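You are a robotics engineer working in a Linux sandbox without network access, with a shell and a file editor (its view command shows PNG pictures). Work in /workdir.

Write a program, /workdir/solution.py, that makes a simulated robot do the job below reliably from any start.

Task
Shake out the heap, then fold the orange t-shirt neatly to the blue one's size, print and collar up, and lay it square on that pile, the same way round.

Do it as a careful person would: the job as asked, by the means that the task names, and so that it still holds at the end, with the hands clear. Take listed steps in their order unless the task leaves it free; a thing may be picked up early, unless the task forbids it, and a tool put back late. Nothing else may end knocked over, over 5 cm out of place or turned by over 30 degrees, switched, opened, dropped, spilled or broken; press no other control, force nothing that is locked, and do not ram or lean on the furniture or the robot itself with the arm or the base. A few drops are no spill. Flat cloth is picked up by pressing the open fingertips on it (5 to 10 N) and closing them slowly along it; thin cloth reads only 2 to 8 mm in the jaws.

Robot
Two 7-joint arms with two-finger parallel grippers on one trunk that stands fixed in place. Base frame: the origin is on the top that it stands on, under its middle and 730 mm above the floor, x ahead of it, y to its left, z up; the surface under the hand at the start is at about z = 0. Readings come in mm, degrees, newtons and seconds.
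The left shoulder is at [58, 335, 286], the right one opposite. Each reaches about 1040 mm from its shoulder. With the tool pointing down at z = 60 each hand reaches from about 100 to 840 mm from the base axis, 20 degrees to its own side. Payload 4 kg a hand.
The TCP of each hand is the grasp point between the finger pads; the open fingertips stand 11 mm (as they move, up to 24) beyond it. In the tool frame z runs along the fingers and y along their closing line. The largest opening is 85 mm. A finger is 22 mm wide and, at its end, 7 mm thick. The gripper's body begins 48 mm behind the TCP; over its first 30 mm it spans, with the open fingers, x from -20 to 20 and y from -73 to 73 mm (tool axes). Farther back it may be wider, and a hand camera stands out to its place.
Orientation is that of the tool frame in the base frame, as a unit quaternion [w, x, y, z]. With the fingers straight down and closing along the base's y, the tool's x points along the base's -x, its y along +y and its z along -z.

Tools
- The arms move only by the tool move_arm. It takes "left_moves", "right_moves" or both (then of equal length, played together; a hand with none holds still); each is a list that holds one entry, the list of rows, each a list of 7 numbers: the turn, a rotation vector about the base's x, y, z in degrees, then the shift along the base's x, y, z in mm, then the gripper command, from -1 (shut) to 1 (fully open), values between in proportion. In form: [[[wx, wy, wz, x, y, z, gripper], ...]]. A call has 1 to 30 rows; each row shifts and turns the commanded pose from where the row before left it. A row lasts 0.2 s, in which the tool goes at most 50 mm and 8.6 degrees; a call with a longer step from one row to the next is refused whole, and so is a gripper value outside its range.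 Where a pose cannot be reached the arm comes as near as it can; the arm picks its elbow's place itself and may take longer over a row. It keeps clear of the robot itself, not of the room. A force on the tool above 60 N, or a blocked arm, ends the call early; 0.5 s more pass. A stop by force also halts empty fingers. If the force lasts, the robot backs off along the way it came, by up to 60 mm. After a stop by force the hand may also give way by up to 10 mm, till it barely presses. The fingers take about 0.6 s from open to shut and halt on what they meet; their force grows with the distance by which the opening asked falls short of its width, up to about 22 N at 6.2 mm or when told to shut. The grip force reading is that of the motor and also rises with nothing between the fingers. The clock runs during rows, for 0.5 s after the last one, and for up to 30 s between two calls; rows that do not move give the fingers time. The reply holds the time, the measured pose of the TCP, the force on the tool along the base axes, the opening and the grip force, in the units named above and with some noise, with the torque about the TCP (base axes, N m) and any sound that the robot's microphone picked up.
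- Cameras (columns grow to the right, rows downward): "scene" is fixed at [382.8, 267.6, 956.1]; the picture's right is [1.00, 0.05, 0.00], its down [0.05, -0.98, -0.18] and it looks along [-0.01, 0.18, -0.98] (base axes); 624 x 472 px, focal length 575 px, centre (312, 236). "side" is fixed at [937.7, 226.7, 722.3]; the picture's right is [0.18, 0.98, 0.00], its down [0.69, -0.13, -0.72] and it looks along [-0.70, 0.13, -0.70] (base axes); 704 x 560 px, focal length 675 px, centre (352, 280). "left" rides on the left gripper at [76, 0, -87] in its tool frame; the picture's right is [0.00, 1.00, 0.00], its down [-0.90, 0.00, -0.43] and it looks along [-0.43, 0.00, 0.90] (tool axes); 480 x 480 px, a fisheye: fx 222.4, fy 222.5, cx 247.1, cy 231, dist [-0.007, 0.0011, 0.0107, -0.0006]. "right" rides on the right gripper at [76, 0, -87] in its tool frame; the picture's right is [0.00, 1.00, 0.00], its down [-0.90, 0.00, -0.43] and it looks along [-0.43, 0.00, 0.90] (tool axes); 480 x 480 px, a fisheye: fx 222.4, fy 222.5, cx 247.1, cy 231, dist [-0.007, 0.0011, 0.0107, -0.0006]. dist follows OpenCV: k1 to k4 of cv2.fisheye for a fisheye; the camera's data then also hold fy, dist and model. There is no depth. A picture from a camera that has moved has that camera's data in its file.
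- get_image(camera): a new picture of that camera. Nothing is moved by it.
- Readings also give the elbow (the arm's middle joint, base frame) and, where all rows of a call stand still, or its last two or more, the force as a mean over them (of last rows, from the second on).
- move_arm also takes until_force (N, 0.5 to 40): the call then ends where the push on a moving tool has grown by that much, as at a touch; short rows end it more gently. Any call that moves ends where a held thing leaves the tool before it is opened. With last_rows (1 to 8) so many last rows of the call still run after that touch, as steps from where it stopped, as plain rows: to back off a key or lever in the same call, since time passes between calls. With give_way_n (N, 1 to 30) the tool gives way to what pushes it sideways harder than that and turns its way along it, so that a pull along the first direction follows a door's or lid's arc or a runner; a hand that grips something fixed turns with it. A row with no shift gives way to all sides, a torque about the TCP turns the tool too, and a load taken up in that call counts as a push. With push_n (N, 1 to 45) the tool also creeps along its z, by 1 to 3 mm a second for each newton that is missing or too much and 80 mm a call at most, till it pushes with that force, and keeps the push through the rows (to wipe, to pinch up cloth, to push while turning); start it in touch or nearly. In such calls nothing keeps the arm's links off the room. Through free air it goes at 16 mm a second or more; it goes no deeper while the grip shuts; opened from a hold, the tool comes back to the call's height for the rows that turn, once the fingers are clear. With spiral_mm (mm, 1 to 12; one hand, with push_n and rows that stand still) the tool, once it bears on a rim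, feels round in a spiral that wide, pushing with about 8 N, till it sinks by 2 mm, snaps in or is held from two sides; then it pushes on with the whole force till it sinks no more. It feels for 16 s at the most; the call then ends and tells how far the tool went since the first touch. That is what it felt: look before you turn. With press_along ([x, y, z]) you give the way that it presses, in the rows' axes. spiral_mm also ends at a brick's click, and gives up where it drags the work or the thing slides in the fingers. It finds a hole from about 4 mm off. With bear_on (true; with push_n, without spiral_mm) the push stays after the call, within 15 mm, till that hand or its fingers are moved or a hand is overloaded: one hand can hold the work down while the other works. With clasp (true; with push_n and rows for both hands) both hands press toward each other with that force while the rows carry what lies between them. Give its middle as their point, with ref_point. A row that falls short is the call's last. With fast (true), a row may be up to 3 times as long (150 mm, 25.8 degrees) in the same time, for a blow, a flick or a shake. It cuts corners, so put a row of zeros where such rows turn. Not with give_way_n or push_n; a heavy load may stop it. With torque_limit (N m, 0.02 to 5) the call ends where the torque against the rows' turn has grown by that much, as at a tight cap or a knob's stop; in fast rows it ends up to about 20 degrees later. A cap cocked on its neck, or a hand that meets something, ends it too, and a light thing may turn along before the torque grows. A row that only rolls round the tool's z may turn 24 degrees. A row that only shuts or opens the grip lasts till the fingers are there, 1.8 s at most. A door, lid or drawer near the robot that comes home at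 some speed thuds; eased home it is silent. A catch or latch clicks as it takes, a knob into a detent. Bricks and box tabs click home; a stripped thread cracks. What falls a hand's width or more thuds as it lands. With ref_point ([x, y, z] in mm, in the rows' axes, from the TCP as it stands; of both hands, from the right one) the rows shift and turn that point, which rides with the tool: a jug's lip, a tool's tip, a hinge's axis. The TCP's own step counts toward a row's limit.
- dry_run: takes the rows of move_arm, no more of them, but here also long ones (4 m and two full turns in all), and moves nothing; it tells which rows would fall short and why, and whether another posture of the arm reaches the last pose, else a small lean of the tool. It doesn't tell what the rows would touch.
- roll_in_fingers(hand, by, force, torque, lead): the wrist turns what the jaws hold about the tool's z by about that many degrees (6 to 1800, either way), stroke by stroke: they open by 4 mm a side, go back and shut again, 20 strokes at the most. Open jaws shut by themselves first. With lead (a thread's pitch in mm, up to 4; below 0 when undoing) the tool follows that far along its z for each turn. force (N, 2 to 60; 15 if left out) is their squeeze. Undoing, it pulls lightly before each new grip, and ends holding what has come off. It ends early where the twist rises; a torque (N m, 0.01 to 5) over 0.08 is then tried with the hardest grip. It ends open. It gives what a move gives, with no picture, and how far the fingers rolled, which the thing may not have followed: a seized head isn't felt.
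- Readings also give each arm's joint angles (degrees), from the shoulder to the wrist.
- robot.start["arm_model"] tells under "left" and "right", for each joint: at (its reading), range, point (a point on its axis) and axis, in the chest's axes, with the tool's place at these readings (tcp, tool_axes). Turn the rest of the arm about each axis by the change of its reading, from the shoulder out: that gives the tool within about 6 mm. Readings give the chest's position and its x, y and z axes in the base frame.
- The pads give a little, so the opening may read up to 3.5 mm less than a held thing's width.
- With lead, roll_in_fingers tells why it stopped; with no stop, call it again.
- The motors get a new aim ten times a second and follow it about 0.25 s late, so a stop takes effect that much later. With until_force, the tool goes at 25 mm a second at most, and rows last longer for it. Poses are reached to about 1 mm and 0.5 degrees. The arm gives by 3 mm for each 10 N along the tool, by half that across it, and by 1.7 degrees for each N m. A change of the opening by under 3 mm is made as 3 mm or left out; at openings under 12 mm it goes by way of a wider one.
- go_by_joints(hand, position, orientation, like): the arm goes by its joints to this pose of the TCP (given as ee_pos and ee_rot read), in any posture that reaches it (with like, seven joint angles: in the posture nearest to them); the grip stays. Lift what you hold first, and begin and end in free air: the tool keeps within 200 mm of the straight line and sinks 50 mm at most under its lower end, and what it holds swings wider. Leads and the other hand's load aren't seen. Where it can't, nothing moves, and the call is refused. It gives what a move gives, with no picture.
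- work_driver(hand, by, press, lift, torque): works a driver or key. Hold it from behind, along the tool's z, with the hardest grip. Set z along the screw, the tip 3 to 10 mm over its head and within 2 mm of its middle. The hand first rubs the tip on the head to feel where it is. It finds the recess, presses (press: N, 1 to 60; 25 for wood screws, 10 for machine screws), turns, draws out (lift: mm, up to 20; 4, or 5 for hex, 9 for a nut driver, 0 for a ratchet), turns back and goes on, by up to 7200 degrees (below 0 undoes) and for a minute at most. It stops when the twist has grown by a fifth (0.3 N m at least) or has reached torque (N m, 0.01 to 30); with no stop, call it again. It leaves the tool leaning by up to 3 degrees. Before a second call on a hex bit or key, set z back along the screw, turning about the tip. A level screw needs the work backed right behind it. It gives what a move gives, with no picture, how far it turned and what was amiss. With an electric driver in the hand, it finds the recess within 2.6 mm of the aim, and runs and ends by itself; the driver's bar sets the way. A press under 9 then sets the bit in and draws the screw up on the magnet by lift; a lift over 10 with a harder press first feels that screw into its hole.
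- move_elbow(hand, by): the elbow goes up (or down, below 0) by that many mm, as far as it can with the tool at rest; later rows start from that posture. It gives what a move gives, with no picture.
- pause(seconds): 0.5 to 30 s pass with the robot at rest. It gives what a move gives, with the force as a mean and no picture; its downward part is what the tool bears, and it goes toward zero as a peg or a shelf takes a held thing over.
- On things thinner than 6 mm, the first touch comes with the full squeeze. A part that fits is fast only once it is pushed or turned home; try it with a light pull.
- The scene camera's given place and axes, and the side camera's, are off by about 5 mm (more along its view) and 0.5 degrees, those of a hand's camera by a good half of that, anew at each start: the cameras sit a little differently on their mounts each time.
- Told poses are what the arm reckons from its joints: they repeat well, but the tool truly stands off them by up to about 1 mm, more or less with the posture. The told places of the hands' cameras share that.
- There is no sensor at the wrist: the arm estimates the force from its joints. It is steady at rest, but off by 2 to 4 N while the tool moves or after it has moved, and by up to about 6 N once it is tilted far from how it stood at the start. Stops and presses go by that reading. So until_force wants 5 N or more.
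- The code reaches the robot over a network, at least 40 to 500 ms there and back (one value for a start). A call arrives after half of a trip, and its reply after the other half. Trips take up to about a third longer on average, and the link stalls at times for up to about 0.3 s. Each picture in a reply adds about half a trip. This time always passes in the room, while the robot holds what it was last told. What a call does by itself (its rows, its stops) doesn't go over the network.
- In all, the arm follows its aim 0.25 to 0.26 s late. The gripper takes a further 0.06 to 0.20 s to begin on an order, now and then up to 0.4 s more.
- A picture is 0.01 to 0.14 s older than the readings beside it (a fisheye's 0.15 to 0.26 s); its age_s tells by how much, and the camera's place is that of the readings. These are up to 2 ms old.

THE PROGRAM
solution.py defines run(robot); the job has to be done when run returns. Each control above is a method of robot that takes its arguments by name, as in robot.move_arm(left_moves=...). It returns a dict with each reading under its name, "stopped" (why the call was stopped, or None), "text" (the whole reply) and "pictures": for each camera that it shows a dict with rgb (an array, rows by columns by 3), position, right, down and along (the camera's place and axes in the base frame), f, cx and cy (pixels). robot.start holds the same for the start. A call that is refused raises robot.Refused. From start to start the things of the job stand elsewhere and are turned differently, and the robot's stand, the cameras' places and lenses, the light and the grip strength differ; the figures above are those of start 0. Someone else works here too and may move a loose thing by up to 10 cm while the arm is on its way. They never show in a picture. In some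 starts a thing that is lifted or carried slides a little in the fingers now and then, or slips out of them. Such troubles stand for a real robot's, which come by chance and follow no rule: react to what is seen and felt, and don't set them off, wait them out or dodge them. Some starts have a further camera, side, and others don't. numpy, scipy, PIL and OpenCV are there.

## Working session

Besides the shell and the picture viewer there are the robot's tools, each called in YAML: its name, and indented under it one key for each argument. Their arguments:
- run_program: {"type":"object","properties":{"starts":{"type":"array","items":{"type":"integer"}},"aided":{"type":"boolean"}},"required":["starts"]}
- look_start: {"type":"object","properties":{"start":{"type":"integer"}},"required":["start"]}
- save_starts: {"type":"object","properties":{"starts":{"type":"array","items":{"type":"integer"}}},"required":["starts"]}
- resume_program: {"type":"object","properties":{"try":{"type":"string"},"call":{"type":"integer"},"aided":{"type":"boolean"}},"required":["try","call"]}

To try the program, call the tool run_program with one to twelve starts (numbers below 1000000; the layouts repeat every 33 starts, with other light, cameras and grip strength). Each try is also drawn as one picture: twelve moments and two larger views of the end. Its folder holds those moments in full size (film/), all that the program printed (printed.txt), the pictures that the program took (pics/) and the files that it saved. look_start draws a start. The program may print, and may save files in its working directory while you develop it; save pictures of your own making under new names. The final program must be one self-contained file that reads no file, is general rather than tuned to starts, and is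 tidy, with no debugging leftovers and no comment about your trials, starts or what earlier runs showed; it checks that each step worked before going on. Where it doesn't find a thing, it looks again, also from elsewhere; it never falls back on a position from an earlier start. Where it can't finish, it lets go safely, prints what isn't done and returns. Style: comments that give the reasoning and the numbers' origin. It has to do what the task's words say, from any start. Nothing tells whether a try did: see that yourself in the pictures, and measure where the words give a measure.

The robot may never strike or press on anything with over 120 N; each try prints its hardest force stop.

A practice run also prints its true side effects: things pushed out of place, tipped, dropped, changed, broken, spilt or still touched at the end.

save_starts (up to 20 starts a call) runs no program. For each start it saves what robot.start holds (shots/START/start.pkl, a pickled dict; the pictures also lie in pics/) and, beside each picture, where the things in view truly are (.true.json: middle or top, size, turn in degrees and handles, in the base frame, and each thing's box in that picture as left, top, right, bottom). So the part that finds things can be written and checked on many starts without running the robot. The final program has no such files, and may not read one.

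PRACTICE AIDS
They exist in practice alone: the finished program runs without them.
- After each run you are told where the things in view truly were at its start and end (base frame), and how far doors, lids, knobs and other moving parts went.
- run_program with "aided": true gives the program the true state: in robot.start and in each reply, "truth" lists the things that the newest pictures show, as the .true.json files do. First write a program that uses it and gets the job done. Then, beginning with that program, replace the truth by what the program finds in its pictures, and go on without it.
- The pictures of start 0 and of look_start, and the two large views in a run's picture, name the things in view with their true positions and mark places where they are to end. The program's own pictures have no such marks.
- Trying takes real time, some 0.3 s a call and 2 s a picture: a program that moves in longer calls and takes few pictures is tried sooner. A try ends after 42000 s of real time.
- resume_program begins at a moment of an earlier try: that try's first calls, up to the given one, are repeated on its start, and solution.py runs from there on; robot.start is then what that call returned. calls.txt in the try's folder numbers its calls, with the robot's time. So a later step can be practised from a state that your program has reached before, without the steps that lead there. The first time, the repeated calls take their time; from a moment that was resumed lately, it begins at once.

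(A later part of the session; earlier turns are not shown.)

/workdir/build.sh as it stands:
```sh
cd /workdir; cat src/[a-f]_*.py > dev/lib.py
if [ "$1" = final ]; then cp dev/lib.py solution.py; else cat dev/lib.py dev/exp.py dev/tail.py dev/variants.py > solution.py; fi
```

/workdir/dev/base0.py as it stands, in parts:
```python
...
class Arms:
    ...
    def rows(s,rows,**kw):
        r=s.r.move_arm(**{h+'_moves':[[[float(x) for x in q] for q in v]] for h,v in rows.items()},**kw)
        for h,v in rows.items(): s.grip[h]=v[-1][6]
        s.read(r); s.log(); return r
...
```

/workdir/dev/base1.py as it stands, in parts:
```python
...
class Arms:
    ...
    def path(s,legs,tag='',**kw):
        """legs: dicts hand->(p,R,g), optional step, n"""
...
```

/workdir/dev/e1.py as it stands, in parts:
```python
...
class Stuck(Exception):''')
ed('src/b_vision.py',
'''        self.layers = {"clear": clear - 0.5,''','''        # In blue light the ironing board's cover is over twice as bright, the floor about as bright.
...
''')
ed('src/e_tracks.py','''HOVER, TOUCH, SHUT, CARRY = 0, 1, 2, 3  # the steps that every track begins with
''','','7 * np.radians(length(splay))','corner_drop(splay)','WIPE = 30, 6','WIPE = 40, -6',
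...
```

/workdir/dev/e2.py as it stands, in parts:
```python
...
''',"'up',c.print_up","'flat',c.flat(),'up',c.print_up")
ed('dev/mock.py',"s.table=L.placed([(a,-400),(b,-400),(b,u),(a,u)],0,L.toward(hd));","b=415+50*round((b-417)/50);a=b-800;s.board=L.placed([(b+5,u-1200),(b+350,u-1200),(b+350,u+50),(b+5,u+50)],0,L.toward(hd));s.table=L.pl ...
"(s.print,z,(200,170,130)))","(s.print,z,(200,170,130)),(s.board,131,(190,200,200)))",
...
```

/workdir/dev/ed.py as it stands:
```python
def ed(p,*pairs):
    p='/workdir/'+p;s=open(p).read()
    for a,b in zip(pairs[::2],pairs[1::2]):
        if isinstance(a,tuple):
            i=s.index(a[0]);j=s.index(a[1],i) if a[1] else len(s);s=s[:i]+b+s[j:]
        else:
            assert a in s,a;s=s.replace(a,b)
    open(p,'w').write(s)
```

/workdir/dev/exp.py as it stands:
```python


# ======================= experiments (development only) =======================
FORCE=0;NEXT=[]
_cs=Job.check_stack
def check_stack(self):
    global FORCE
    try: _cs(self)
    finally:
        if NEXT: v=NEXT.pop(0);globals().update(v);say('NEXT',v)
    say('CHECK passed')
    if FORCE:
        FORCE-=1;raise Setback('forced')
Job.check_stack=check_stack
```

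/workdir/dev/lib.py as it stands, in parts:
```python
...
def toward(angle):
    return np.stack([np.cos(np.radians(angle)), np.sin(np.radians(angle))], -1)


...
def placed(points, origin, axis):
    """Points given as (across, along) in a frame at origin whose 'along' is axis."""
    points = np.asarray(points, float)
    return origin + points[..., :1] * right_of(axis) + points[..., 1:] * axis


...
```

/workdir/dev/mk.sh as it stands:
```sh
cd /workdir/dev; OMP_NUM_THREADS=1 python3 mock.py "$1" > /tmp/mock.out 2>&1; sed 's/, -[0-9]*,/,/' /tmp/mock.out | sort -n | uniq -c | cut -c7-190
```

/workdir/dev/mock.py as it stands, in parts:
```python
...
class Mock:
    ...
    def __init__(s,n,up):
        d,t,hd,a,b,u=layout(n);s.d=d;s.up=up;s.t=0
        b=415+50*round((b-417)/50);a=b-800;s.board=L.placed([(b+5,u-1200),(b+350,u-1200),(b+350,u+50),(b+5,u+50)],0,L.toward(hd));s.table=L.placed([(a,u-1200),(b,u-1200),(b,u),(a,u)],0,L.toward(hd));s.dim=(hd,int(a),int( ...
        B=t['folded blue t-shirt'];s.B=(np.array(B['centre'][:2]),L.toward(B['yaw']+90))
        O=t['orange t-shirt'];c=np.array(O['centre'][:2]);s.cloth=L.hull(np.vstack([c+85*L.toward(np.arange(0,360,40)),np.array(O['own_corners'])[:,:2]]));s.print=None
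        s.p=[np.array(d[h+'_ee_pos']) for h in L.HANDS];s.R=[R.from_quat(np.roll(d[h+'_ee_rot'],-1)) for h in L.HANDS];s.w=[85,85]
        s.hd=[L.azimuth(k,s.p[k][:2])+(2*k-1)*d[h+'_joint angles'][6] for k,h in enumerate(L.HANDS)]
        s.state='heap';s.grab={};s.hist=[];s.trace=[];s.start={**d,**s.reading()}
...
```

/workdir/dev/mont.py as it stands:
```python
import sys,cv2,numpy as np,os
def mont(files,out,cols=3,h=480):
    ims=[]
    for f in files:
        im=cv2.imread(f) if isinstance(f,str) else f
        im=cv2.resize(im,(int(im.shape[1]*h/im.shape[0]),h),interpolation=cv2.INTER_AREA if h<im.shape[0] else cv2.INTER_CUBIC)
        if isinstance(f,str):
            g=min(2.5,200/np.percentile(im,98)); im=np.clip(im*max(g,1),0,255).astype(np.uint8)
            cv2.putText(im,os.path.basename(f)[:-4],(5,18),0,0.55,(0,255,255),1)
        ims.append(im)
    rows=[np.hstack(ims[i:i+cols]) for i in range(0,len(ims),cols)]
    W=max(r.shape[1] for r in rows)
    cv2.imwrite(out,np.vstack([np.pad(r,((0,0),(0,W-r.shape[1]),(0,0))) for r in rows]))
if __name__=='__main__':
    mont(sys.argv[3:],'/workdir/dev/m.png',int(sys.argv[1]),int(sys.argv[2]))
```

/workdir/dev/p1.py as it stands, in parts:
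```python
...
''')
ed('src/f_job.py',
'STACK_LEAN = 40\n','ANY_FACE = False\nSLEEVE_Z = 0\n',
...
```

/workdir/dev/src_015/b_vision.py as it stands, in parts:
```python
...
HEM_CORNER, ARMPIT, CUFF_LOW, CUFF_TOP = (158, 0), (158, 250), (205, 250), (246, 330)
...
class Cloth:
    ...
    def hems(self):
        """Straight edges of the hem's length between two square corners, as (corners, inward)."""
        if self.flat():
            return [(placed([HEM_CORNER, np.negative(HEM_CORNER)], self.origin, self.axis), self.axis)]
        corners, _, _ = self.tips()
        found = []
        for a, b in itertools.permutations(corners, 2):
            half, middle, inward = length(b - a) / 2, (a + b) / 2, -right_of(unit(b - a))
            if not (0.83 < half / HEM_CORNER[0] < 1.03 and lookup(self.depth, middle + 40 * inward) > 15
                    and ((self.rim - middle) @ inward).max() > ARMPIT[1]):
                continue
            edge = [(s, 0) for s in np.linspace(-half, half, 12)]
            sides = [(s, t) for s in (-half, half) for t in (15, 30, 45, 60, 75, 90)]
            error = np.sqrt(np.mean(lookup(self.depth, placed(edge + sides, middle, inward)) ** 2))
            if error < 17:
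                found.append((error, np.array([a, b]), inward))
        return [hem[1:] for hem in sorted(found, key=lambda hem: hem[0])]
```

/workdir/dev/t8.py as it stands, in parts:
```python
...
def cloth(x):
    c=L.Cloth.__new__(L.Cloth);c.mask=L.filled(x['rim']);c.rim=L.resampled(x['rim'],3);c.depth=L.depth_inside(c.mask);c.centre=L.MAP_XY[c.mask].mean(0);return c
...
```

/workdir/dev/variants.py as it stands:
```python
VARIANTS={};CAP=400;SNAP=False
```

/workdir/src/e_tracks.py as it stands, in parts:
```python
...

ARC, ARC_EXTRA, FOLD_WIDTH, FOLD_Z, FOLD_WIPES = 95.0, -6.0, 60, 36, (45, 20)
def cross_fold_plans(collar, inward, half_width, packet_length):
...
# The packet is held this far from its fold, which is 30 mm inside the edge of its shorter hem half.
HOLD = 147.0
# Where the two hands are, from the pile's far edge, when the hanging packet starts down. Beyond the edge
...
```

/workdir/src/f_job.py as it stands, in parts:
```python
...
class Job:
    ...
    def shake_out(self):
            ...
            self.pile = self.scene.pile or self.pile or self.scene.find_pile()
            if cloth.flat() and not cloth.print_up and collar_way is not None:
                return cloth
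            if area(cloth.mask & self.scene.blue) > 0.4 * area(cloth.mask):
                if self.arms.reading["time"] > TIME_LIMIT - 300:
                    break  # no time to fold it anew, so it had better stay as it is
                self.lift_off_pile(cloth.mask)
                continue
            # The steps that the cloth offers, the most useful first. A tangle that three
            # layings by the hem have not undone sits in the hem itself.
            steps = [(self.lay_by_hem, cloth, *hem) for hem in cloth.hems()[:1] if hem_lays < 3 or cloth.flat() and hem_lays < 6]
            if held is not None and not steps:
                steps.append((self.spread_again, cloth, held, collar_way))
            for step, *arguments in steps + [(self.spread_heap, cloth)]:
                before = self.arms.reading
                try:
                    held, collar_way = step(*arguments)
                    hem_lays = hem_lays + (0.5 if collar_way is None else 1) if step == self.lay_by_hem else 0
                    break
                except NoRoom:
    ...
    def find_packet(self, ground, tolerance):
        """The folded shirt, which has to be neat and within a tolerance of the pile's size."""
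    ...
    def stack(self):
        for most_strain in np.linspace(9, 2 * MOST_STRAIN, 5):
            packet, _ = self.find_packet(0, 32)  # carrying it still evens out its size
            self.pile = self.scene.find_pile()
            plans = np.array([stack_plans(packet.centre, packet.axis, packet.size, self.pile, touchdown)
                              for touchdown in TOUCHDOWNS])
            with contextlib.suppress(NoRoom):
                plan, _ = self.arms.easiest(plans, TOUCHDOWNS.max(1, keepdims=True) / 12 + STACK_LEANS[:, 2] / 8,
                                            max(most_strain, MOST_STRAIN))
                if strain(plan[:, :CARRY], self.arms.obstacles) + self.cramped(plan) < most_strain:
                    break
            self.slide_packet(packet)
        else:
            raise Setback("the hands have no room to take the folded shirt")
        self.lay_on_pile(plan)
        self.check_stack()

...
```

```bash
cd /workdir/dev; cat hist.py | head -40; OMP_NUM_THREADS=1 python3 hist.py 013 014 015 2>&1 | cut -c1-260 | tail -40
```

```text
# hist.py run... : the course of each try up to its first lay on the pile, by layout
import sys,glob,re
R={}
for run in sys.argv[1:]:
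  for d in sorted(glob.glob(f'../runs/{run}_start*')):
    s=int(d.split('start')[1]);log=open(d+'/log.txt').read();done='RESULT' in log
    if done: log=log[:log.index('RESULT')]
    o=''
    for l in log.split('\n'):
        for k,c in(('plan trail_out [','t'),('plan lay_by_hem [','H'),('plan make_room [0','m'),('plan make_room [1','m'),('plan make_room [','1'),('plan fold_side [','s'),('plan fold [','X'),('plan slide_packet [','p'),('plan stack [','P'),('SETBACK the arms have no room for the next',''),('SETBACK','!')):
            if l.startswith(k): o+=c;break
        if re.match(r'\d+ \S*lay_out.release',l) and not o.endswith('H'): o+='w'
        if l.startswith('cloth') and 'flat True up True' in l: o+='^'
    t=re.findall(r' t (\d+)',log)[-1];R.setdefault(s%33,[]).append(f"{run[1:]}:{o}{'' if done else '…'}({t})")
for k in sorted(R): print(k,*R[k])
2 13:tH^HsmsmmXpP(442)
3 15:twtwwH^HsssmXP(413)
4 15:twHssmmsXP!ttwt…(417)
6 14:twHsssXpP(295) 15:twHsssXpP(292)
7 14:twwHsssmXpP(357)
8 13:ttH^HssXPpP(397)
9 15:ttwwH^HssXP(294)
10 14:twwHmmtw!t!tw…(460)
11 14:twwH^HsssXP(333)
12 13:tH^m^HmtHssmsmXpP(615)
13 14:twwH^mHssmsm111111!ttwwHHHtwH^mHssmsm111111!ttw…(1264) 15:twwHssmsX!ttwwHss…(481)
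14 13:tHHssX!tHHsssmX!ttH^HHssXpP…(990)
16 15:ttwwHssmXP(288)
17 13:tHsssmXpP(314) 14:twHsssmXpP(323)
18 13:tHssmXpP(313) 15:twwHssXpP(294)
19 14:ttwHmHHtwwmH^HHssXpP(759)
20 13:tHsssXpP(298) 15:tw1twHssXpP!ttwH…(437)
21 14:twHsssXpP(266) 15:twwH^HssXpP(314)
22 15:twwH^HsssX!twHHHtt…(529)
23 13:tHHHttHHsssmX!ttHsssmXpP(903)
24 14:t!t!tt!t!t!t!t!t!t!tt!t!t!t!t!t!t!…(787)
25 13:tHsssmXpP(320) 15:twHsssXpP(242)
26 14:twwH^HsssmXpP(405)
28 14:twwH^m^Hsmsm1111mXpP!t!ttwwHssmmsXppppp!tw…(1205) 15:twwH^m^Hssmssss!twwH^m^m…(566)
29 13:ttHsssmXpP(394)
30 14:twwH^HHsssmXpP(443)
31 13:tH^HHsssmXpP(469)
32 13:tHHsssmXpP(424)
```

```bash
cd /workdir/dev; cat hl.py; nproc; free -g | head -2
```

```text
# hl.py run... : hem lays: grip span, true distance of the grips from the hem corners, outcome
import sys,glob,re,numpy as np
for run in sys.argv[1:]:
  for d in sorted(glob.glob(f'../runs/{run}_start*')):
    log=open(d+'/log.txt').read();s=d.split('start')[1]
    cl=list(re.finditer(r'\ncloth (\d+) overlap (\S+) flat (\S+) up (\S+) .*',log));k=0
    for m,nx in zip(cl,cl[1:]):
        b=log[m.end():nx.start()]
        if 'plan lay_by_hem [' not in b or 'SETBACK' in b:
            if 'make_room' not in b:k=0
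            continue
        k+=1;g=np.array([eval(x) for x in re.findall(r'lay_out.pinch .*?\| (\[\S+\]) .*?\| (\[\S+\])',b)[0]]);w=re.findall(r'lay_out.pinch .*? w(\S+) .*? w(\S+)',b)[0]
        T=np.array(eval(re.findall(r'#T (\S+)',log[:m.start()])[-1]))[:2,:2];e=np.linalg.norm(g[:,None]-T,axis=-1).min(1)
        print('%s:%s:%s'%(run,s,m[1]),'n',k,'span %.0f'%np.linalg.norm(g[0]-g[1]),'err',e.astype(int).tolist(),'w',*w,'from',m[2],m[3][0],m[4][0],'->',nx[2],nx[3][0],nx[4][0])
2
               total        used        free      shared  buff/cache   available
Mem:               3           0           3           0           0           3
```

```bash
cd /workdir/dev; cat lay.py | head -40; cat mock.py; ls ../shots/10 ../shots/10/pics
```

```text
import sys,json,pickle,numpy as np,cv2,lib as L
from mock import layout
from mont import mont
ims=[];out={}
for s in range(33):
    d,t,hd,a,b,u=layout(s);ax=L.toward(hd)
    B=t['folded blue t-shirt'];O=t['orange t-shirt']
    loc=lambda p:L.local(np.array(p[:2],float),0,ax)
    oth={k:(np.rint(loc(v.get('centre',v.get('top',[0,0])))-(b,u)).astype(int).tolist(),v.get('size'),int(L.wrap(v.get('yaw',0)-hd))) for k,v in t.items() if 't-shirt' not in k}
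    print(s,hd,int(a),int(b),int(u),'pile',np.rint(loc(B['centre'])-(b,u)),int(L.wrap(B['yaw']+90-hd)),'heap',np.rint(loc(O['centre'])-(b,u)),oth if s<12 else '')
    im=np.full((330,330,3),255,np.uint8);px=lambda q:np.rint(np.c_[165-q[:,1]/4.5,250-q[:,0]/4.5]).astype(np.int32)
    cv2.fillPoly(im,[px(L.placed([(a,u-1200),(b,u-1200),(b,u),(a,u)],0,ax))],(190,220,235))
    cv2.fillPoly(im,[px(L.placed([(b+15,u-1200),(b+300,u-1200),(b+300,u),(b+15,u)],0,ax))],(255,220,200))
    cv2.fillPoly(im,[px(L.placed(np.array([(-1,-1),(1,-1),(1,1),(-1,1)])*(94,114),np.array(B['centre'][:2]),L.toward(B['yaw']+90)))],(200,100,0))
    cv2.circle(im,tuple(map(int,px(np.array([O['centre'][:2]]))[0])),20,(0,120,255),1)
    for q in((60,330),(60,-330),(0,0)):
        c=tuple(map(int,px(np.array([q]))[0]));cv2.circle(im,c,10,(0,0,0),-1)
        if q[0]:cv2.circle(im,c,int(712/4.5),(0,160,0),1);cv2.circle(im,c,int(270/4.5),(0,0,200),1)
    if s==0: cv2.polylines(im,[px(L.placed(L.SHIRT,np.array([600,400]),L.toward(0)))],True,(0,0,0))
    cv2.putText(im,str(s),(3,25),0,.9,(0,0,0),2);ims.append(im)
mont(ims,'m.png',7,250)
"""Offline stand-in: no physics, only checks rows and renders a scripted cloth."""
import sys,os,pickle,json,time,numpy as np,cv2,importlib.util
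from scipy.spatial.transform import Rotation as R
sys.path.insert(0,'/workdir/dev')
spec=importlib.util.spec_from_file_location('L','/workdir/solution.py');L=importlib.util.module_from_spec(spec);spec.loader.exec_module(L)
def layout(s):
    d=pickle.load(open(f'/workdir/shots/{s}/start.pkl','rb'));t={}
    for c in d['pictures']:
        for x in json.load(open(f'/workdir/shots/{s}/pics/000_{c}.true.json'))['things']: t[x['name']]=x
    hd=-45 if s in(6,8,10,15,19,24) else 0 if s in(5,7,9,14,16,18,20,21,32) else 45
    votes=0
    for h in L.HANDS:
        v=L.View(d['pictures'][h]);w,sc=v.laid(0,v.layers['wood'],np.asarray(v.camera['rgb'])[...,0]);votes=votes|((w>0)&(sc>70))
    w=L.main_patch(L.opened(votes>0,30),L.length(L.MAP_XY-L.MIDDLE)<400);q=L.local(L.MAP_XY[w],0,L.toward(hd))
    return d,t,hd,q[:,0].min(),q[:,0].max(),q[:,1].max()
class Mock:
    class Refused(Exception):pass
    def __init__(s,n,up):
        d,t,hd,a,b,u=layout(n);s.d=d;s.up=up;s.t=0
        b=415+50*round((b-417)/50);a=b-800;s.board=L.placed([(b+5,u-1200),(b+350,u-1200),(b+350,u+50),(b+5,u+50)],0,L.toward(hd));s.table=L.placed([(a,u-1200),(b,u-1200),(b,u),(a,u)],0,L.toward(hd));s.dim=(hd,int(a),int(b),int(u))
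        B=t['folded blue t-shirt'];s.B=(np.array(B['centre'][:2]),L.toward(B['yaw']+90))
        O=t['orange t-shirt'];c=np.array(O['centre'][:2]);s.cloth=L.hull(np.vstack([c+85*L.toward(np.arange(0,360,40)),np.array(O['own_corners'])[:,:2]]));s.print=None
        s.p=[np.array(d[h+'_ee_pos']) for h in L.HANDS];s.R=[R.from_quat(np.roll(d[h+'_ee_rot'],-1)) for h in L.HANDS];s.w=[85,85]
        s.hd=[L.azimuth(k,s.p[k][:2])+(2*k-1)*d[h+'_joint angles'][6] for k,h in enumerate(L.HANDS)]
        s.state='heap';s.grab={};s.hist=[];s.trace=[];s.start={**d,**s.reading()}
    def tip(s,k): return s.p[k]+s.R[k].apply([0,0,24.3])
    def reading(s):
        r={'time':round(s.t,1),'stopped':None,'text':''}
        for k,h in enumerate(L.HANDS):
            s.hd[k]+=L.wrap(L.bearing(s.R[k].apply([1,0,0]))-s.hd[k])
            r.update({h+'_ee_pos':s.p[k].round(1).tolist(),h+'_ee_rot':np.roll(s.R[k].as_quat(),1).tolist(),h+'_opening':max(s.w[k],4),h+'_gripper_force':0,h+'_ft_force':[0,0,7*(s.tip(k)[2]<8+42*(np.abs(L.local(s.tip(k)[:2],*s.B))<(100,120)).all())],
              h+'_joint angles':[0,0,0,0,0,0,(s.hd[k]-L.azimuth(k,s.p[k][:2]))*(2*k-1)],h+'_elbow':L.raised_elbow(k,s.p[k]-s.R[k].apply([0,0,309.5])).tolist()})
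        return r
    def pause(s,seconds): s.t+=seconds;return s.reading()
    def go_by_joints(s,**k): raise s.Refused()
    def move_arm(s,left_moves,right_moves,fast=False,**o):
        assert len(left_moves[0])==len(right_moves[0])<=30
        for rows in zip(left_moves[0],right_moves[0]):
            for k,r in enumerate(rows):
                assert np.linalg.norm(r[:3])<=8.6*(3 if fast else 1) and np.linalg.norm(r[3:6])<=50*(3 if fast else 1) and -1<=r[6]<=1,r
                s.p[k]=s.p[k]+r[3:6];s.R[k]=R.from_rotvec(r[:3],degrees=True)*s.R[k];s.w[k]=(r[6]+1)*42.5
                if s.w[k]==0 and k not in s.grab:s.grab[k]=s.tip(k)
            s.t+=.2;h0=list(s.hd);s.reading()
            if s.state in('packet','flat'):
                on=[k for k in(0,1) if k in s.grab and s.state=='packet' or s.w[k]>80 and s.tip(k)[2]<20]
                if on and len(s.grab)<2:
                    k=on[0];c0=s.hist[-1][k][:2];mv=lambda q:L.placed(L.local(q,c0,L.toward(h0[k])),s.tip(k)[:2],L.toward(s.hd[k]));s.cloth=mv(s.cloth);s.o,s.a=mv(s.o),mv(s.o+s.a)-mv(s.o)
                    if s.print is not None:s.print=mv(s.print)
                    if len(s.cloth)==len(L.SHIRT):s.cloth=L.placed(L.SHIRT,s.o,s.a)
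            s.hist.append([s.tip(0),s.tip(1)])
            if s.grab and all(s.w[k]>0 for k in s.grab):s.drop();s.grab={}
        s.t+=.8
        if s.state=='heap' and s.grab and len(s.hist)>9:
            k=list(s.grab)[0]
            if s.tip(k)[2]<25 and s.hist[-8][k][2]>100:
                s.cloth=L.placed([(-20,0),(20,0),(70,-330),(0,-480),(-70,-330)],s.tip(k)[:2],L.unit((s.tip(k)-s.hist[-8][k])[:2]));s.state='cone';s.trace.append(s.cloth)
        return s.reading()
    def drop(s):
        ks=list(s.grab);now=np.mean([s.hist[-2][k] for k in ks],0)[:2];way=L.unit(now-np.mean([s.hist[-7][k] for k in ks],0)[:2]);bar=np.array([(-60,-12),(60,-12),(60,12),(-60,12)])
        if s.state=='cone' and len(ks)==1: s.state='heap';return
        if s.state=='packet' and len(ks)==1:
            if not s.up:
                mv=lambda q:q-2*((q-now)@way)[...,None]*way;s.cloth=mv(s.cloth);s.o=mv(s.o);s.up=True;s.print=L.placed(bar+(0,240),s.o,s.a)
            s.trace.append(s.cloth);return
        if s.state=='cone':
            s.o,s.a=now-way*310,way;sh=L.SHIRT.copy();sh[:,1]=sh[:,1].clip(0,325);s.cloth=L.placed(sh,s.o,s.a);s.state='spread'
        elif s.state=='packet': s.cloth=L.placed([(-93,75),(93,75),(93,-147),(-93,-147)],now,way);s.o,s.a=now-way*355,way;s.up=True
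        elif len(ks)==2 and max(h[0][2] for h in s.hist[-20:])>250:
            e0=(s.grab[0]-s.grab[1])[:2]@L.right_of(s.a);s.o,s.a=now+way*30,-way;e1=(s.tip(0)-s.tip(1))[:2]@L.right_of(s.a)
            s.up^=bool(e0*e1<0);s.cloth=L.placed(L.SHIRT.clip((-205,0),(205,999)),s.o,s.a);s.state='flat'
        else:
            m=(now+np.mean([s.grab[k] for k in ks],0)[:2])/2+5*way;q=L.local(L.resampled(s.cloth,4),m,way);q[:,1]=q[:,1].clip(0,None);s.cloth=L.placed(q,m,way)
            if abs(way@s.a)>.7:
                s.state='packet';s.cloth=L.placed([(-93,0),(93,0),(93,222),(-93,222)],m,way)
                if way@s.a<0: s.a=way;s.o=m-way*205;s.up=not s.up
        s.print=L.placed(bar+(0,240),s.o,s.a) if s.up and s.state!='spread' else None;s.trace.append(s.cloth)
    def get_image(s,camera):
        if camera not in L.HANDS: raise s.Refused()
        k=L.HANDS.index(camera);p=dict(s.d['pictures'][camera]);Q=s.R[k];s.t+=.3
        p.update(position=s.p[k]+Q.apply([76,0,-87]),right=Q.apply([0,1,0]),down=Q.apply([-.9026,0,-.4305]),along=Q.apply([-.4305,0,.9026]))
        im=np.full((480,480,3),(100,98,88),np.uint8);v=L.View.__new__(L.View);v.camera=p
        box=np.array([(-1,-1),(1,-1),(1,1),(-1,1)]);z=54 if L.length(s.cloth.mean(0)-s.B[0])<60 else 4
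        for poly,h,c in((s.table,0,(170,128,80)),(L.placed(box*(90,110),*s.B),36,(55,75,95)),(L.placed(box*(60,12)-(0,80),*s.B),40,(200,190,170)),(s.cloth,z,(165,88,45)),(s.print,z,(200,170,130)),(s.board,131,(190,200,200))):
            if poly is not None:
                q=L.resampled(poly,5);cv2.fillPoly(im,[np.rint(v.project(np.c_[q,np.full(len(q),h)])[0]*8).astype(np.int32)],c,cv2.LINE_8,3)
        p['rgb']=im;return {'pictures':{camera:p},'stopped':None,'text':''}
def stop(*a): raise L.Halt()
def one(n):
    from mont import mont
    d=f'/tmp/mock/000_start{n}';os.makedirs(d,exist_ok=True);os.chdir(d);os.system('rm -f *')
    m=Mock(n%33,n>=33);t=time.time();L.TIME_LIMIT=330;L.Job.let_go=stop;L.run(m)
    im=np.full((330,330,3),255,np.uint8);px=lambda q:np.rint(np.c_[165-q[:,1]/4.5,270-q[:,0]/4.5]).astype(np.int32)
    cv2.fillPoly(im,[px(m.table)],(190,220,235));cv2.fillPoly(im,[px(L.placed(np.array([(-1,-1),(1,-1),(1,1),(-1,1)])*(94,114),*m.B))],(200,100,0))
    cv2.fillPoly(im,[px(m.board)],(255,220,200))
    for b in((60,330),(60,-330),(0,0)):cv2.circle(im,tuple(map(int,px(np.array([b]))[0])),10,(0,0,0),-1)
    for q,c in zip(m.trace,[(0,160,0),(200,0,200)]+[(0,0,255)]*9):cv2.polylines(im,[px(q)],True,c)
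    cv2.putText(im,str(n),(3,15),0,.5,(0,0,0));cv2.imwrite('plan.png',im)
    cs=[l.split()[1][:5]+(l.split()[2] if l.split()[1] in('stack','fold') else '')+':'+l.split()[3]+('*' if l.split()[1][:4]=='fold' and l.split()[2][1:2] in('2','3') else '') for l in open('log.txt') if l.startswith('plan') and ('NO' in l or l.split()[1][:4]!='look' and (float(l.split('/')[-1])>6 or 'make_' in l or 'stack' in l or 'slide' in l))][:12]+['OK' if 'RESULT' in open('log.txt').read() else 'FAIL']
    print(n,m.dim,'t%.0f cpu%.0f'%(m.t,time.time()-t),*cs,*[l for l in open('log.txt') if 'Error' in l],flush=True)
if __name__=='__main__':
    from multiprocessing import Pool
    ns=eval(sys.argv[1]);Pool(2,maxtasksperchild=1).map(one,ns,1)
    from mont import mont
    mont([cv2.imread(f'/tmp/mock/000_start{n}/plan.png') for n in ns][:36],'/workdir/dev/m.png',6,280)
../shots/10:
pics
start.pkl

../shots/10/pics:
000_left.json
000_left.png
000_left.true.json
000_right.json
000_right.png
000_right.true.json
000_scene.json
000_scene.png
000_scene.true.json
000_side.json
000_side.png
000_side.true.json
```

```bash
cd /workdir; sh build.sh; cd dev; OMP_NUM_THREADS=1 python3 lay.py | cut -c1-90
```

```text
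0 45 -339 466 760 pile [-602. -234.] 178 heap [-308. -199.] {}
1 45 -435 360 858 pile [-614. -204.] -179 heap [-376. -160.] {'linen napkin': ([191, -540]
2 45 -337 463 862 pile [-624. -282.] -161 heap [-328. -181.] {}
3 45 -282 516 864 pile [-602. -274.] 154 heap [-332. -214.] {}
4 45 -436 369 803 pile [-590. -217.] -173 heap [-373. -150.] {'linen napkin': ([182, -536]
5 0 -394 426 812 pile [-603. -304.] 166 heap [-331. -227.] {'linen napkin': ([176, -544], 
6 -45 -432 364 875 pile [-627. -250.] 173 heap [-301. -197.] {}
7 0 -388 416 614 pile [-612. -288.] 166 heap [-346. -182.] {'iron heat dial': ([184, -99],
8 -45 -486 319 861 pile [-583. -223.] 177 heap [-395. -165.] {}
9 0 -386 418 806 pile [-610. -182.] -175 heap [-394. -242.] {}
10 -45 -387 414 719 pile [-595. -263.] -177 heap [-376. -226.] {}
11 45 -278 519 907 pile [-619. -231.] -171 heap [-314. -198.] {}
12 45 -441 362 762 pile [-606. -214.] 176 heap [-376. -276.] 
13 45 -435 370 759 pile [-636. -170.] -167 heap [-392. -171.] 
14 0 -386 422 714 pile [-653. -216.] 171 heap [-339. -205.] 
15 -45 -436 363 756 pile [-629. -204.] -175 heap [-327. -197.] 
16 0 -380 420 756 pile [-632. -174.] 166 heap [-409. -181.] 
17 45 -285 519 707 pile [-622. -158.] -173 heap [-371. -224.] 
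18 0 -386 418 708 pile [-636. -274.] -176 heap [-381. -169.] 
19 -45 -486 316 913 pile [-641. -286.] 177 heap [-306. -162.] 
20 0 -384 428 612 pile [-621. -233.] 173 heap [-340. -177.] 
21 0 -396 418 762 pile [-639. -193.] -176 heap [-304. -210.] 
22 45 -336 468 813 pile [-658. -220.] 173 heap [-400. -140.] 
23 45 -285 528 767 pile [-652. -185.] -165 heap [-392. -160.] 
24 -45 -335 468 810 pile [-614. -283.] -146 heap [-325. -253.] 
25 45 -335 462 708 pile [-611. -154.] -180 heap [-305. -196.] 
26 45 -333 466 818 pile [-641. -250.] 163 heap [-317. -148.] 
27 45 -332 465 854 pile [-612. -175.] -163 heap [-307. -163.] 
28 45 -436 366 753 pile [-617. -271.] 151 heap [-295. -170.] 
29 45 -292 513 712 pile [-595. -221.] -161 heap [-387. -165.] 
30 45 -336 472 709 pile [-654. -234.] -175 heap [-332. -173.] 
31 45 -284 521 813 pile [-665. -288.] -175 heap [-305. -169.] 
32 0 -396 412 708 pile [-603. -279.] -154 heap [-397. -196.] 
```

View /workdir/dev/m.png

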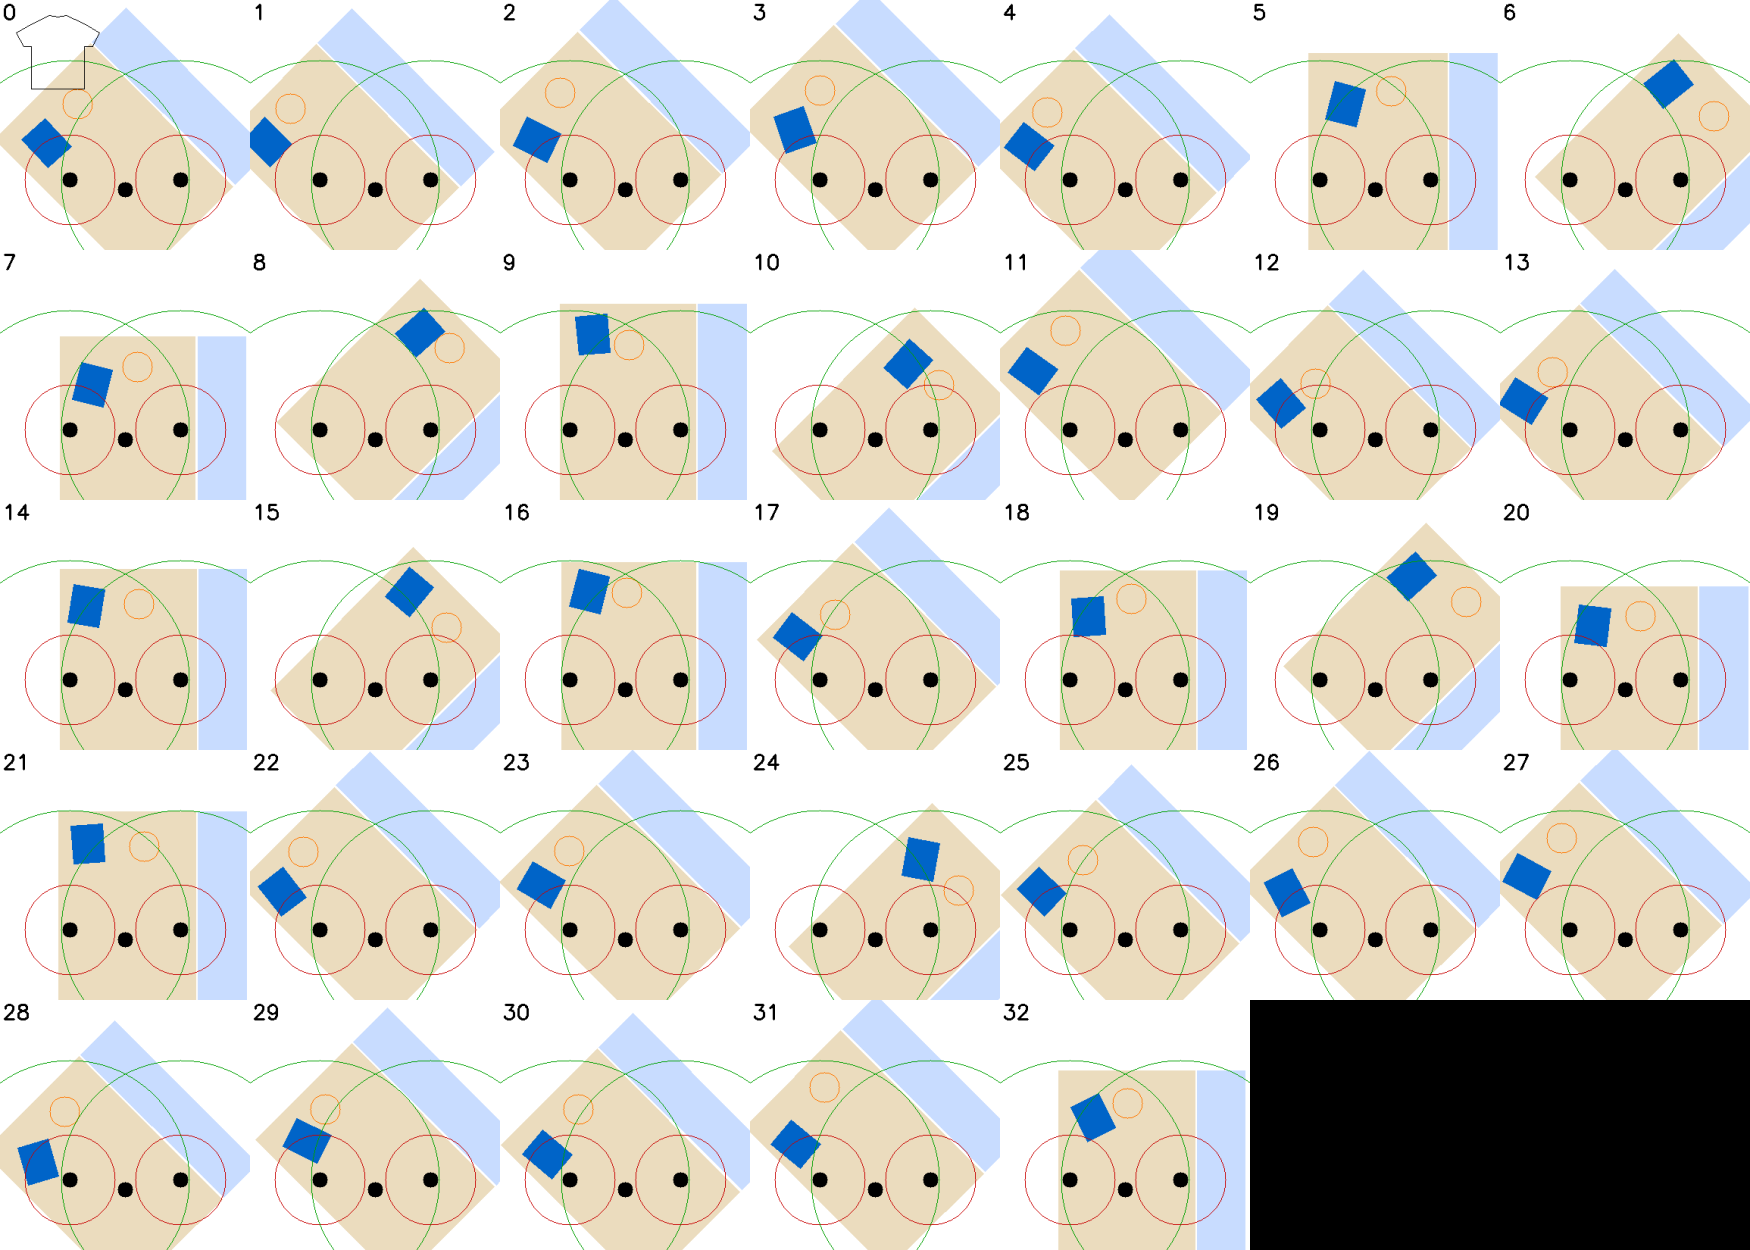

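```bash
cd /workdir/dev; OMP_NUM_THREADS=1 python3 hl.py 012 013 014 015 2>&1 | awk '{print $3,$5,$12,$13,$14,$16,$17,$18}' | sort -k1,1n -k2,2n | awk '{k=$1" "($2<255?"<255":$2<263?"<263":$2<272?"<272":">=272")" fromflat="$4; n[k]++; if($7=="T")f[k]++} END{for(k in n)print k,f[k]+0,"/",n[k]}' | sort; OMP_NUM_THREADS=1 python3 hl.py 015 | head -5
```

```text
1 <255 fromflat=0.410 0 / 1
1 <255 fromflat=0.473 0 / 1
1 <255 fromflat=0.539 0 / 1
1 <255 fromflat=0.605 0 / 1
1 <255 fromflat=0.864 0 / 1
1 <263 fromflat=0.464 0 / 1
1 <263 fromflat=0.481 0 / 1
1 <263 fromflat=0.629 0 / 1
1 <272 fromflat=0.672 0 / 1
1 <272 fromflat=0.675 0 / 2
1 <272 fromflat=0.676 0 / 1
1 <272 fromflat=0.680 0 / 2
1 <272 fromflat=0.687 0 / 1
1 <272 fromflat=0.688 0 / 1
1 <272 fromflat=0.698 0 / 1
1 <272 fromflat=0.704 0 / 1
1 <272 fromflat=0.711 0 / 1
1 <272 fromflat=0.715 0 / 1
1 <272 fromflat=0.720 0 / 1
1 <272 fromflat=0.735 0 / 1
1 <272 fromflat=0.756 0 / 1
1 <272 fromflat=0.890 0 / 1
1 >=272 fromflat=0.423 0 / 1
1 >=272 fromflat=0.447 0 / 1
1 >=272 fromflat=0.500 0 / 1
1 >=272 fromflat=0.523 0 / 1
1 >=272 fromflat=0.625 0 / 1
1 >=272 fromflat=0.634 0 / 1
1 >=272 fromflat=0.654 0 / 1
1 >=272 fromflat=0.657 0 / 1
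1 >=272 fromflat=0.658 0 / 1
1 >=272 fromflat=0.671 0 / 1
1 >=272 fromflat=0.674 0 / 1
1 >=272 fromflat=0.675 0 / 1
1 >=272 fromflat=0.676 0 / 1
1 >=272 fromflat=0.677 0 / 1
1 >=272 fromflat=0.679 0 / 1
1 >=272 fromflat=0.684 0 / 1
1 >=272 fromflat=0.685 0 / 1
1 >=272 fromflat=0.686 0 / 1
1 >=272 fromflat=0.687 0 / 1
1 >=272 fromflat=0.688 0 / 1
1 >=272 fromflat=0.689 0 / 1
1 >=272 fromflat=0.691 0 / 2
1 >=272 fromflat=0.692 0 / 1
1 >=272 fromflat=0.694 0 / 3
1 >=272 fromflat=0.695 0 / 3
1 >=272 fromflat=0.696 0 / 1
1 >=272 fromflat=0.697 0 / 1
1 >=272 fromflat=0.698 0 / 2
1 >=272 fromflat=0.699 0 / 1
1 >=272 fromflat=0.700 0 / 1
1 >=272 fromflat=0.703 0 / 2
1 >=272 fromflat=0.705 0 / 1
1 >=272 fromflat=0.712 0 / 1
1 >=272 fromflat=0.713 0 / 1
1 >=272 fromflat=0.724 0 / 2
1 >=272 fromflat=0.726 0 / 1
1 >=272 fromflat=0.732 0 / 1
1 >=272 fromflat=0.739 0 / 1
1 >=272 fromflat=0.768 0 / 1
1 >=272 fromflat=0.848 0 / 1
1 >=272 fromflat=0.850 0 / 1
1 >=272 fromflat=0.875 0 / 1
2 <255 fromflat=0.757 0 / 1
2 <255 fromflat=0.769 0 / 1
2 <263 fromflat=0.789 0 / 1
2 <263 fromflat=0.857 0 / 1
2 <272 fromflat=0.618 0 / 1
2 <272 fromflat=0.888 0 / 1
2 >=272 fromflat=0.579 0 / 1
2 >=272 fromflat=0.716 0 / 1
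2 >=272 fromflat=0.874 0 / 1
2 >=272 fromflat=0.878 0 / 1
2 >=272 fromflat=0.881 0 / 2
2 >=272 fromflat=0.884 0 / 1
2 >=272 fromflat=0.885 0 / 1
2 >=272 fromflat=0.886 0 / 1
2 >=272 fromflat=0.888 0 / 1
2 >=272 fromflat=0.897 0 / 1
2 >=272 fromflat=0.901 0 / 2
2 >=272 fromflat=0.903 0 / 1
2 >=272 fromflat=0.907 0 / 1
2 >=272 fromflat=0.908 0 / 1
2 >=272 fromflat=0.911 0 / 2
2 >=272 fromflat=0.912 0 / 1
2 >=272 fromflat=0.913 0 / 3
2 >=272 fromflat=0.914 0 / 1
2 >=272 fromflat=0.915 0 / 1
2 >=272 fromflat=0.916 0 / 2
2 >=272 fromflat=0.919 0 / 2
2 >=272 fromflat=0.920 0 / 1
2 >=272 fromflat=0.924 0 / 2
2 >=272 fromflat=0.925 0 / 1
2 >=272 fromflat=0.926 0 / 2
2 >=272 fromflat=0.943 0 / 1
3 <272 fromflat=0.425 0 / 1
3 <272 fromflat=0.667 0 / 1
3 <272 fromflat=0.771 0 / 1
3 <272 fromflat=0.781 0 / 1
3 <272 fromflat=0.847 0 / 1
3 >=272 fromflat=0.649 0 / 1
3 >=272 fromflat=0.891 0 / 1
3 >=272 fromflat=0.898 0 / 1
3 >=272 fromflat=0.909 0 / 1
3 >=272 fromflat=0.918 0 / 1
015:300:64 n 1 span 272 err [27, 36] w 6.7 4.0 from 0.695 F F -> 0.920 T T
015:300:75 n 2 span 289 err [23, 32] w 4.0 4.0 from 0.920 T T -> 0.946 T F
015:301:29 n 1 span 292 err [30, 33] w 4.0 4.0 from 0.732 F F -> 0.912 T F
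015:303:32 n 1 span 280 err [34, 34] w 3.1 3.1 from 0.694 F F -> 0.931 T F
015:306:51 n 1 span 283 err [30, 29] w 3.1 3.1 from 0.698 F F -> 0.925 T T
```

```bash
cd /workdir/dev; OMP_NUM_THREADS=1 python3 hist.py 012 | cut -c1-200; cat res3.py | head -30; cat tz.py; cat xf.py
```

```text
0 12:twwH^HsmmsmXpP(410)
1 12:twwHHssss1XpP(401)
3 12:twHsssXpP(263)
4 12:ttwwH^m^m^HtwwwwHsssmsmXpP(691)
5 12:ttwH^HmmsssmXpP(427)
6 12:twwHsssXpP!(346)
9 12:twwHsssXpP!(299)
15 12:twH111111!1mHmssmXpP(526)
16 12:ttwwHssXpP(325)
22 12:ttwHsssmXpP(312)
27 12:twwH^Hs!HHsssmXpP(493)
28 12:twwH^m^m^Hsmsmm1mXppppp!ttwwH^m^HsmsmmXppppp!ttw…(1234)
# res3.py run h [starts...] : every lay: strip, packet on the table, packet on the pile
import sys,re
from pk import *
run,h=sys.argv[1],int(sys.argv[2]);A=[];B=[]
for s in sys.argv[3:] or [d.split('start')[1] for d in sorted(glob.glob(f'../runs/{run}_start*'))]:
    log=open(f'../runs/{run}_start{s}/log.txt').read()
    for m in re.finditer(r'plan stack \[',log):
        if 'lay_on_pile' not in log[m.start():].split('\nbox')[0] or '\nbox' not in log[m.start():]: continue
        i=log.rindex('plan fold [',0,m.start());A.append(view(run,s,re.findall(r'box (\d+) ',log[i:])[0]));B.append(view(run,s,re.findall(r'box (\d+) ',log[m.start():])[0],58))
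ims=[]
for k in range(0,len(A),6): pad=[A[0]*0]*(6-len(A[k:k+6]));ims+=A[k:k+6]+pad+B[k:k+6]+pad
mont(ims,'m.png',6,h)
import sys,glob,pickle,re
run=sys.argv[1]
for d in sorted(glob.glob(f'../runs/{run}_start*')):
    out=[];last=None
    for f in sorted(glob.glob(d+'/look_*.pkl')):
        T=pickle.load(open(f,'rb'))['T']
        if not T: continue
        k=(T['lies_open'],T['top_z'])
        if k!=last: out.append('%s:%.2f/%d'%(f[-7:-4],*k))
        last=k
    print(d.split('start')[1],*out[-9:])
# xf.py run... : cross folds: how far hem and neck moved
import sys,glob,re,numpy as np,lib as L
for run in sys.argv[1:]:
  for d in sorted(glob.glob(f'../runs/{run}_start*')):
    log=open(d+'/log.txt').read();v=eval(log.split('\n')[0][8:])
    for m in re.finditer(r'plan fold \[',log):
        a,b=log[:m.start()],log[m.start():]
        if 'box' not in b: continue
        b=b[:b.index('\n',b.index('\nbox')+1)]
        T=lambda s:(lambda p:np.array(eval(p[0])+[eval(p[1])],float))(re.findall(r'#T (\S+) (\S+)',s)[-1])
        s0=re.findall(r'box \d+ (\S+) (\S+) (\S+)',a)[-1];s1=re.findall(r'box \d+ (\S+) (\S+) (\S+)',b)[-1];ax=-L.toward(float(s0[1]));dT=L.local((T(b)-T(a))[:,:2],0,ax)
        g=lambda w:np.mean([eval(x) for x in re.findall(r'make_fold.%s .*?\| (\[\S+\]) .*?\| (\[\S+\])'%w,b)[-1]],0)
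        ww=re.findall(r'make_fold.carry .*? w(\S+) .*? w(\S+)',b)[-1]
        print(d.split('start')[1],v.get('ARC',50),'strip',s0[2],'packet',s1[2],'hem',np.rint(dT[:2,1]),'neck',np.rint(dT[4]),'hand %.0f'%((g('carry')-g('pinch'))@ax),'hem-neck %.0f'%((T(b)[4]-T(b)[:2].mean(0))[:2]@ax),*ww,'sleeves',np.rint((T(b)[4]-T(b)[2:4])[:,:2]@ax))
```

```bash
cd /workdir/dev; OMP_NUM_THREADS=1 python3 hl.py 012 013 014 015 2>&1 | python3 -c "
import sys,re,collections
C=collections.defaultdict(lambda:[0,0]);rows=[]
for l in sys.stdin:
    m=re.search(r'n (\d) span (\d+) .*from (\S+) (\S) (\S) -> (\S+) (\S) (\S)',l)
    if not m: continue
    n,sp=int(m[1]),int(m[2]);k=(n,'fromflat' if m[4]=='T' else 'fromopen' if float(m[3])>.83 else 'fromheap','short' if sp<263 else 'mid' if sp<274 else 'full')
    C[k][1]+=1;C[k][0]+=m[7]=='T'
    if m[7]=='F' and float(m[6])>.85: rows.append(l.split()[0]+':'+m[6]+m[8])
for k in sorted(C):print(k,C[k])
print(*rows)
"
```

```text
(1, 'fromheap', 'full') [38, 42]
(1, 'fromheap', 'mid') [18, 20]
(1, 'fromheap', 'short') [0, 7]
(1, 'fromopen', 'full') [2, 3]
(1, 'fromopen', 'mid') [0, 1]
(1, 'fromopen', 'short') [1, 1]
(2, 'fromflat', 'full') [20, 26]
(2, 'fromheap', 'full') [0, 2]
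(2, 'fromheap', 'mid') [0, 1]
(2, 'fromheap', 'short') [1, 3]
(2, 'fromopen', 'full') [7, 7]
(2, 'fromopen', 'mid') [1, 1]
(2, 'fromopen', 'short') [0, 1]
(3, 'fromheap', 'full') [0, 1]
(3, 'fromheap', 'mid') [0, 4]
(3, 'fromopen', 'full') [4, 4]
(3, 'fromopen', 'mid') [0, 1]
012:199:43:0.885F 012:202:83:0.907F 012:225:75:0.888F 013:243:64:0.909F 013:245:42:0.874F 013:245:116:0.886F 013:245:241:0.898F 013:254:95:0.878T 013:262:58:0.918F 013:263:42:0.884F 014:274:45:0.852F 014:283:135:0.891F 014:290:313:0.857F 014:290:336:0.860F 014:294:55:0.909F
```

```bash
cd /workdir/dev; cat > /tmp/e.py <<'EOF'
import sys;sys.path.insert(0,'.')
from ed import ed
ed('src/b_vision.py','0.83 < half / HEM_CORNER[0] < 1.03','0.91 < half / HEM_CORNER[0] < 1.03',
 '''        """Straight edges of the hem's length between two square corners, as (corners, inward)."""''',
 '''        """Straight edges of the hem's length between two square corners, as (corners, inward).

        One that is shorter by a tenth has a corner tucked under, which laying it out would not undo.
        """''')
ed('src/e_tracks.py','95.0, -6.0, 60, 36, (45, 20)','95.0, 0.0, 60, 36, (45, 20)','HOLD = 147.0','HOLD = 143.0')
ed('src/f_job.py',
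('''            # The steps that the cloth offers''','''            if held is not None'''),
'''            # The steps that the cloth offers, the most useful first. A tangle that one laying by
            # the hem has left far from the shirt's outline sits in the hem itself.
            steps = [(self.lay_by_hem, cloth, *hem) for hem in cloth.hems()[:1] if hem_lays < (6 if cloth.overlap > 0.83 else 1)]
''','self.find_packet(0, 32)','self.find_packet(0, 27)')
EOF
python3 /tmp/e.py; cd ..; sh build.sh; time sh dev/mk.sh "[10,24]"; grep -h "^plan\|why\|SETB\|room" /tmp/mock/000_start10/log.txt | grep -v "plan look" | head -30; echo; grep -h "^plan\|why\|SETB\|room" /tmp/mock/000_start24/log.txt | grep -v "plan look" | head -30
```

```text
2 Starting over: the arms have no room for the next step.
1 10 (-45, 415, 719) t91 cpu38 sprea:7/38 lay_b:11/249 make_:3/46 make_:NO70 FAIL
1 24 (-45, 465, 810) t149 cpu103 sprea:12/37 lay_b:10/189 make_:10/22 make_:8/79 make_:8/82 make_:NO15 FAIL
plan trail_out [1,5,4] 0/-26
plan trail_plan [0,19] 0/1
plan spread [0] 1/1
plan spread [0,40] 7/38
   why Lroll 2@5.0 Lfixed 5@5.7
plan lay_by_hem [2,7] 11/249
   why Lfixed 6@1.0 Rfixed 8@9.0 arms 12@3.3
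room: strain 13 cramped 4 key 14
   why Lobst 15@1.3
plan make_room [12,51] 3/46
40 make_room.slide [11] t 87.5 real 29 | [459,3] z144.3 F[0,0,0] w85.0 | [280,-87] z144.3 F[0,0,0] w85.0 
room: strain 67 cramped 0 key 66
   why Lobst 76@8.0
SETBACK the arms have no room for the next step
plan make_room - NO70
   why Robst 76@4.3 arms 57@-0.7

plan trail_out [1,0,4] 0/-31
plan trail_plan [0,4] 0/0
plan spread [0] 0/0
plan spread [0,7] 12/37
   why Rroll 4@5.0 Rfixed 7@5.0
plan lay_by_hem [2,8] 10/189
   why Rfixed 8@9.0
plan fold_side [0,0] 0/5
room: strain 0 cramped 108 key 0
   why
plan make_room [11,17] 10/22
   why Runeven 10@4.3 arms 9@-0.3
48 make_room.slide [15] t 104.9 real 31 | [339,-19] z144.3 F[0,0,0] w85.0 | [226,-216] z144.3 F[0,0,0] w85.0 
plan fold_side [1,0] 0/5
room: strain 72 cramped 0 key 53
   why Lfixed 26@9.0 Rfixed 48@6.3 arms 56@0.0
plan make_room [11,0] 8/79
   why Lroll 3@6.0 Runeven 8@4.0 arms 3@0.0
62 make_room.slide [15] t 132.9 real 58 | [187,61] z144.3 F[0,0,0] w85.0 | [260,-155] z144.3 F[0,0,0] w85.0 
room: strain 19 cramped 1 key 19
   why Llean 3@1.0 Lobst 2@8.0 Rfixed 6@1.0 arms 19@-0.3
plan make_room [7,51] 8/82
   why Runeven 8@6.0
68 make_room.slide [7] t 145.5 real 81 | [188,26] z144.3 F[0,0,0] w85.0 | [260,-191] z144.3 F[0,0,0] w85.0 
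room: strain 27 cramped 0 key 10
   why Llean 3@1.0 Lobst 4@8.0 Rfixed 2@1.0 arms 28@6.3
SETBACK the arms have no room for the next step
plan make_room - NO15
   why Rroll 3@1.0 Runeven 16@6.0 arms 2@1.0
real	1m43.575s
user	2m19.945s
sys	0m1.161s
```

View /workdir/dev/m.png

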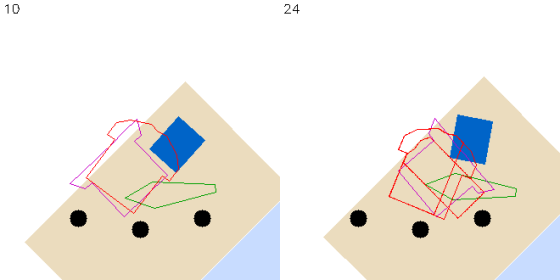

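```bash
cd /workdir/dev; python3 - <<'EOF'
import sys;sys.path.insert(0,'.')
from ed import ed
ed('dev/mock.py',"def __init__(s,n,up):","def __init__(s,n,up,sh=(0,0)):",
"s.B=(np.array(B['centre'][:2]),L.toward(B['yaw']+90))","s.B=(L.placed(sh,np.array(B['centre'][:2]),L.toward(B['yaw']+90)),L.toward(B['yaw']+90))",
"m=Mock(n%33,n>=33)","m=Mock(n%33,n//33%2==1,[(0,0),(0,-150),(-250,0),(0,-100)][n//66])")
EOF
time sh mk.sh "[76,90,142,156]"
```

```text
1 Starting over: the arms have no room for the next step.
1 Starting over: the table has no place for the next step.
1 76 (-45, 415, 719) t109 cpu45 sprea:5/8 lay_b:7/45 fold_:3/8 FAIL
1 90 (-45, 465, 810) t175 cpu41 lay_b:2/21 fold_:0/9 stack-:NO392 slide:0/8 stack[0,4]:3/-1 OK
1 142 (-45, 415, 719) t186 cpu61 lay_b:4/39 fold_:8/12* make_:0/6 stack[0,6]:11/7 slide:0/12 stack[0,0]:4/-0 OK
1 156 (-45, 465, 810) t22 cpu4 trail:NO12 FAIL
real	1m42.928s
user	2m29.103s
sys	0m1.965s
```

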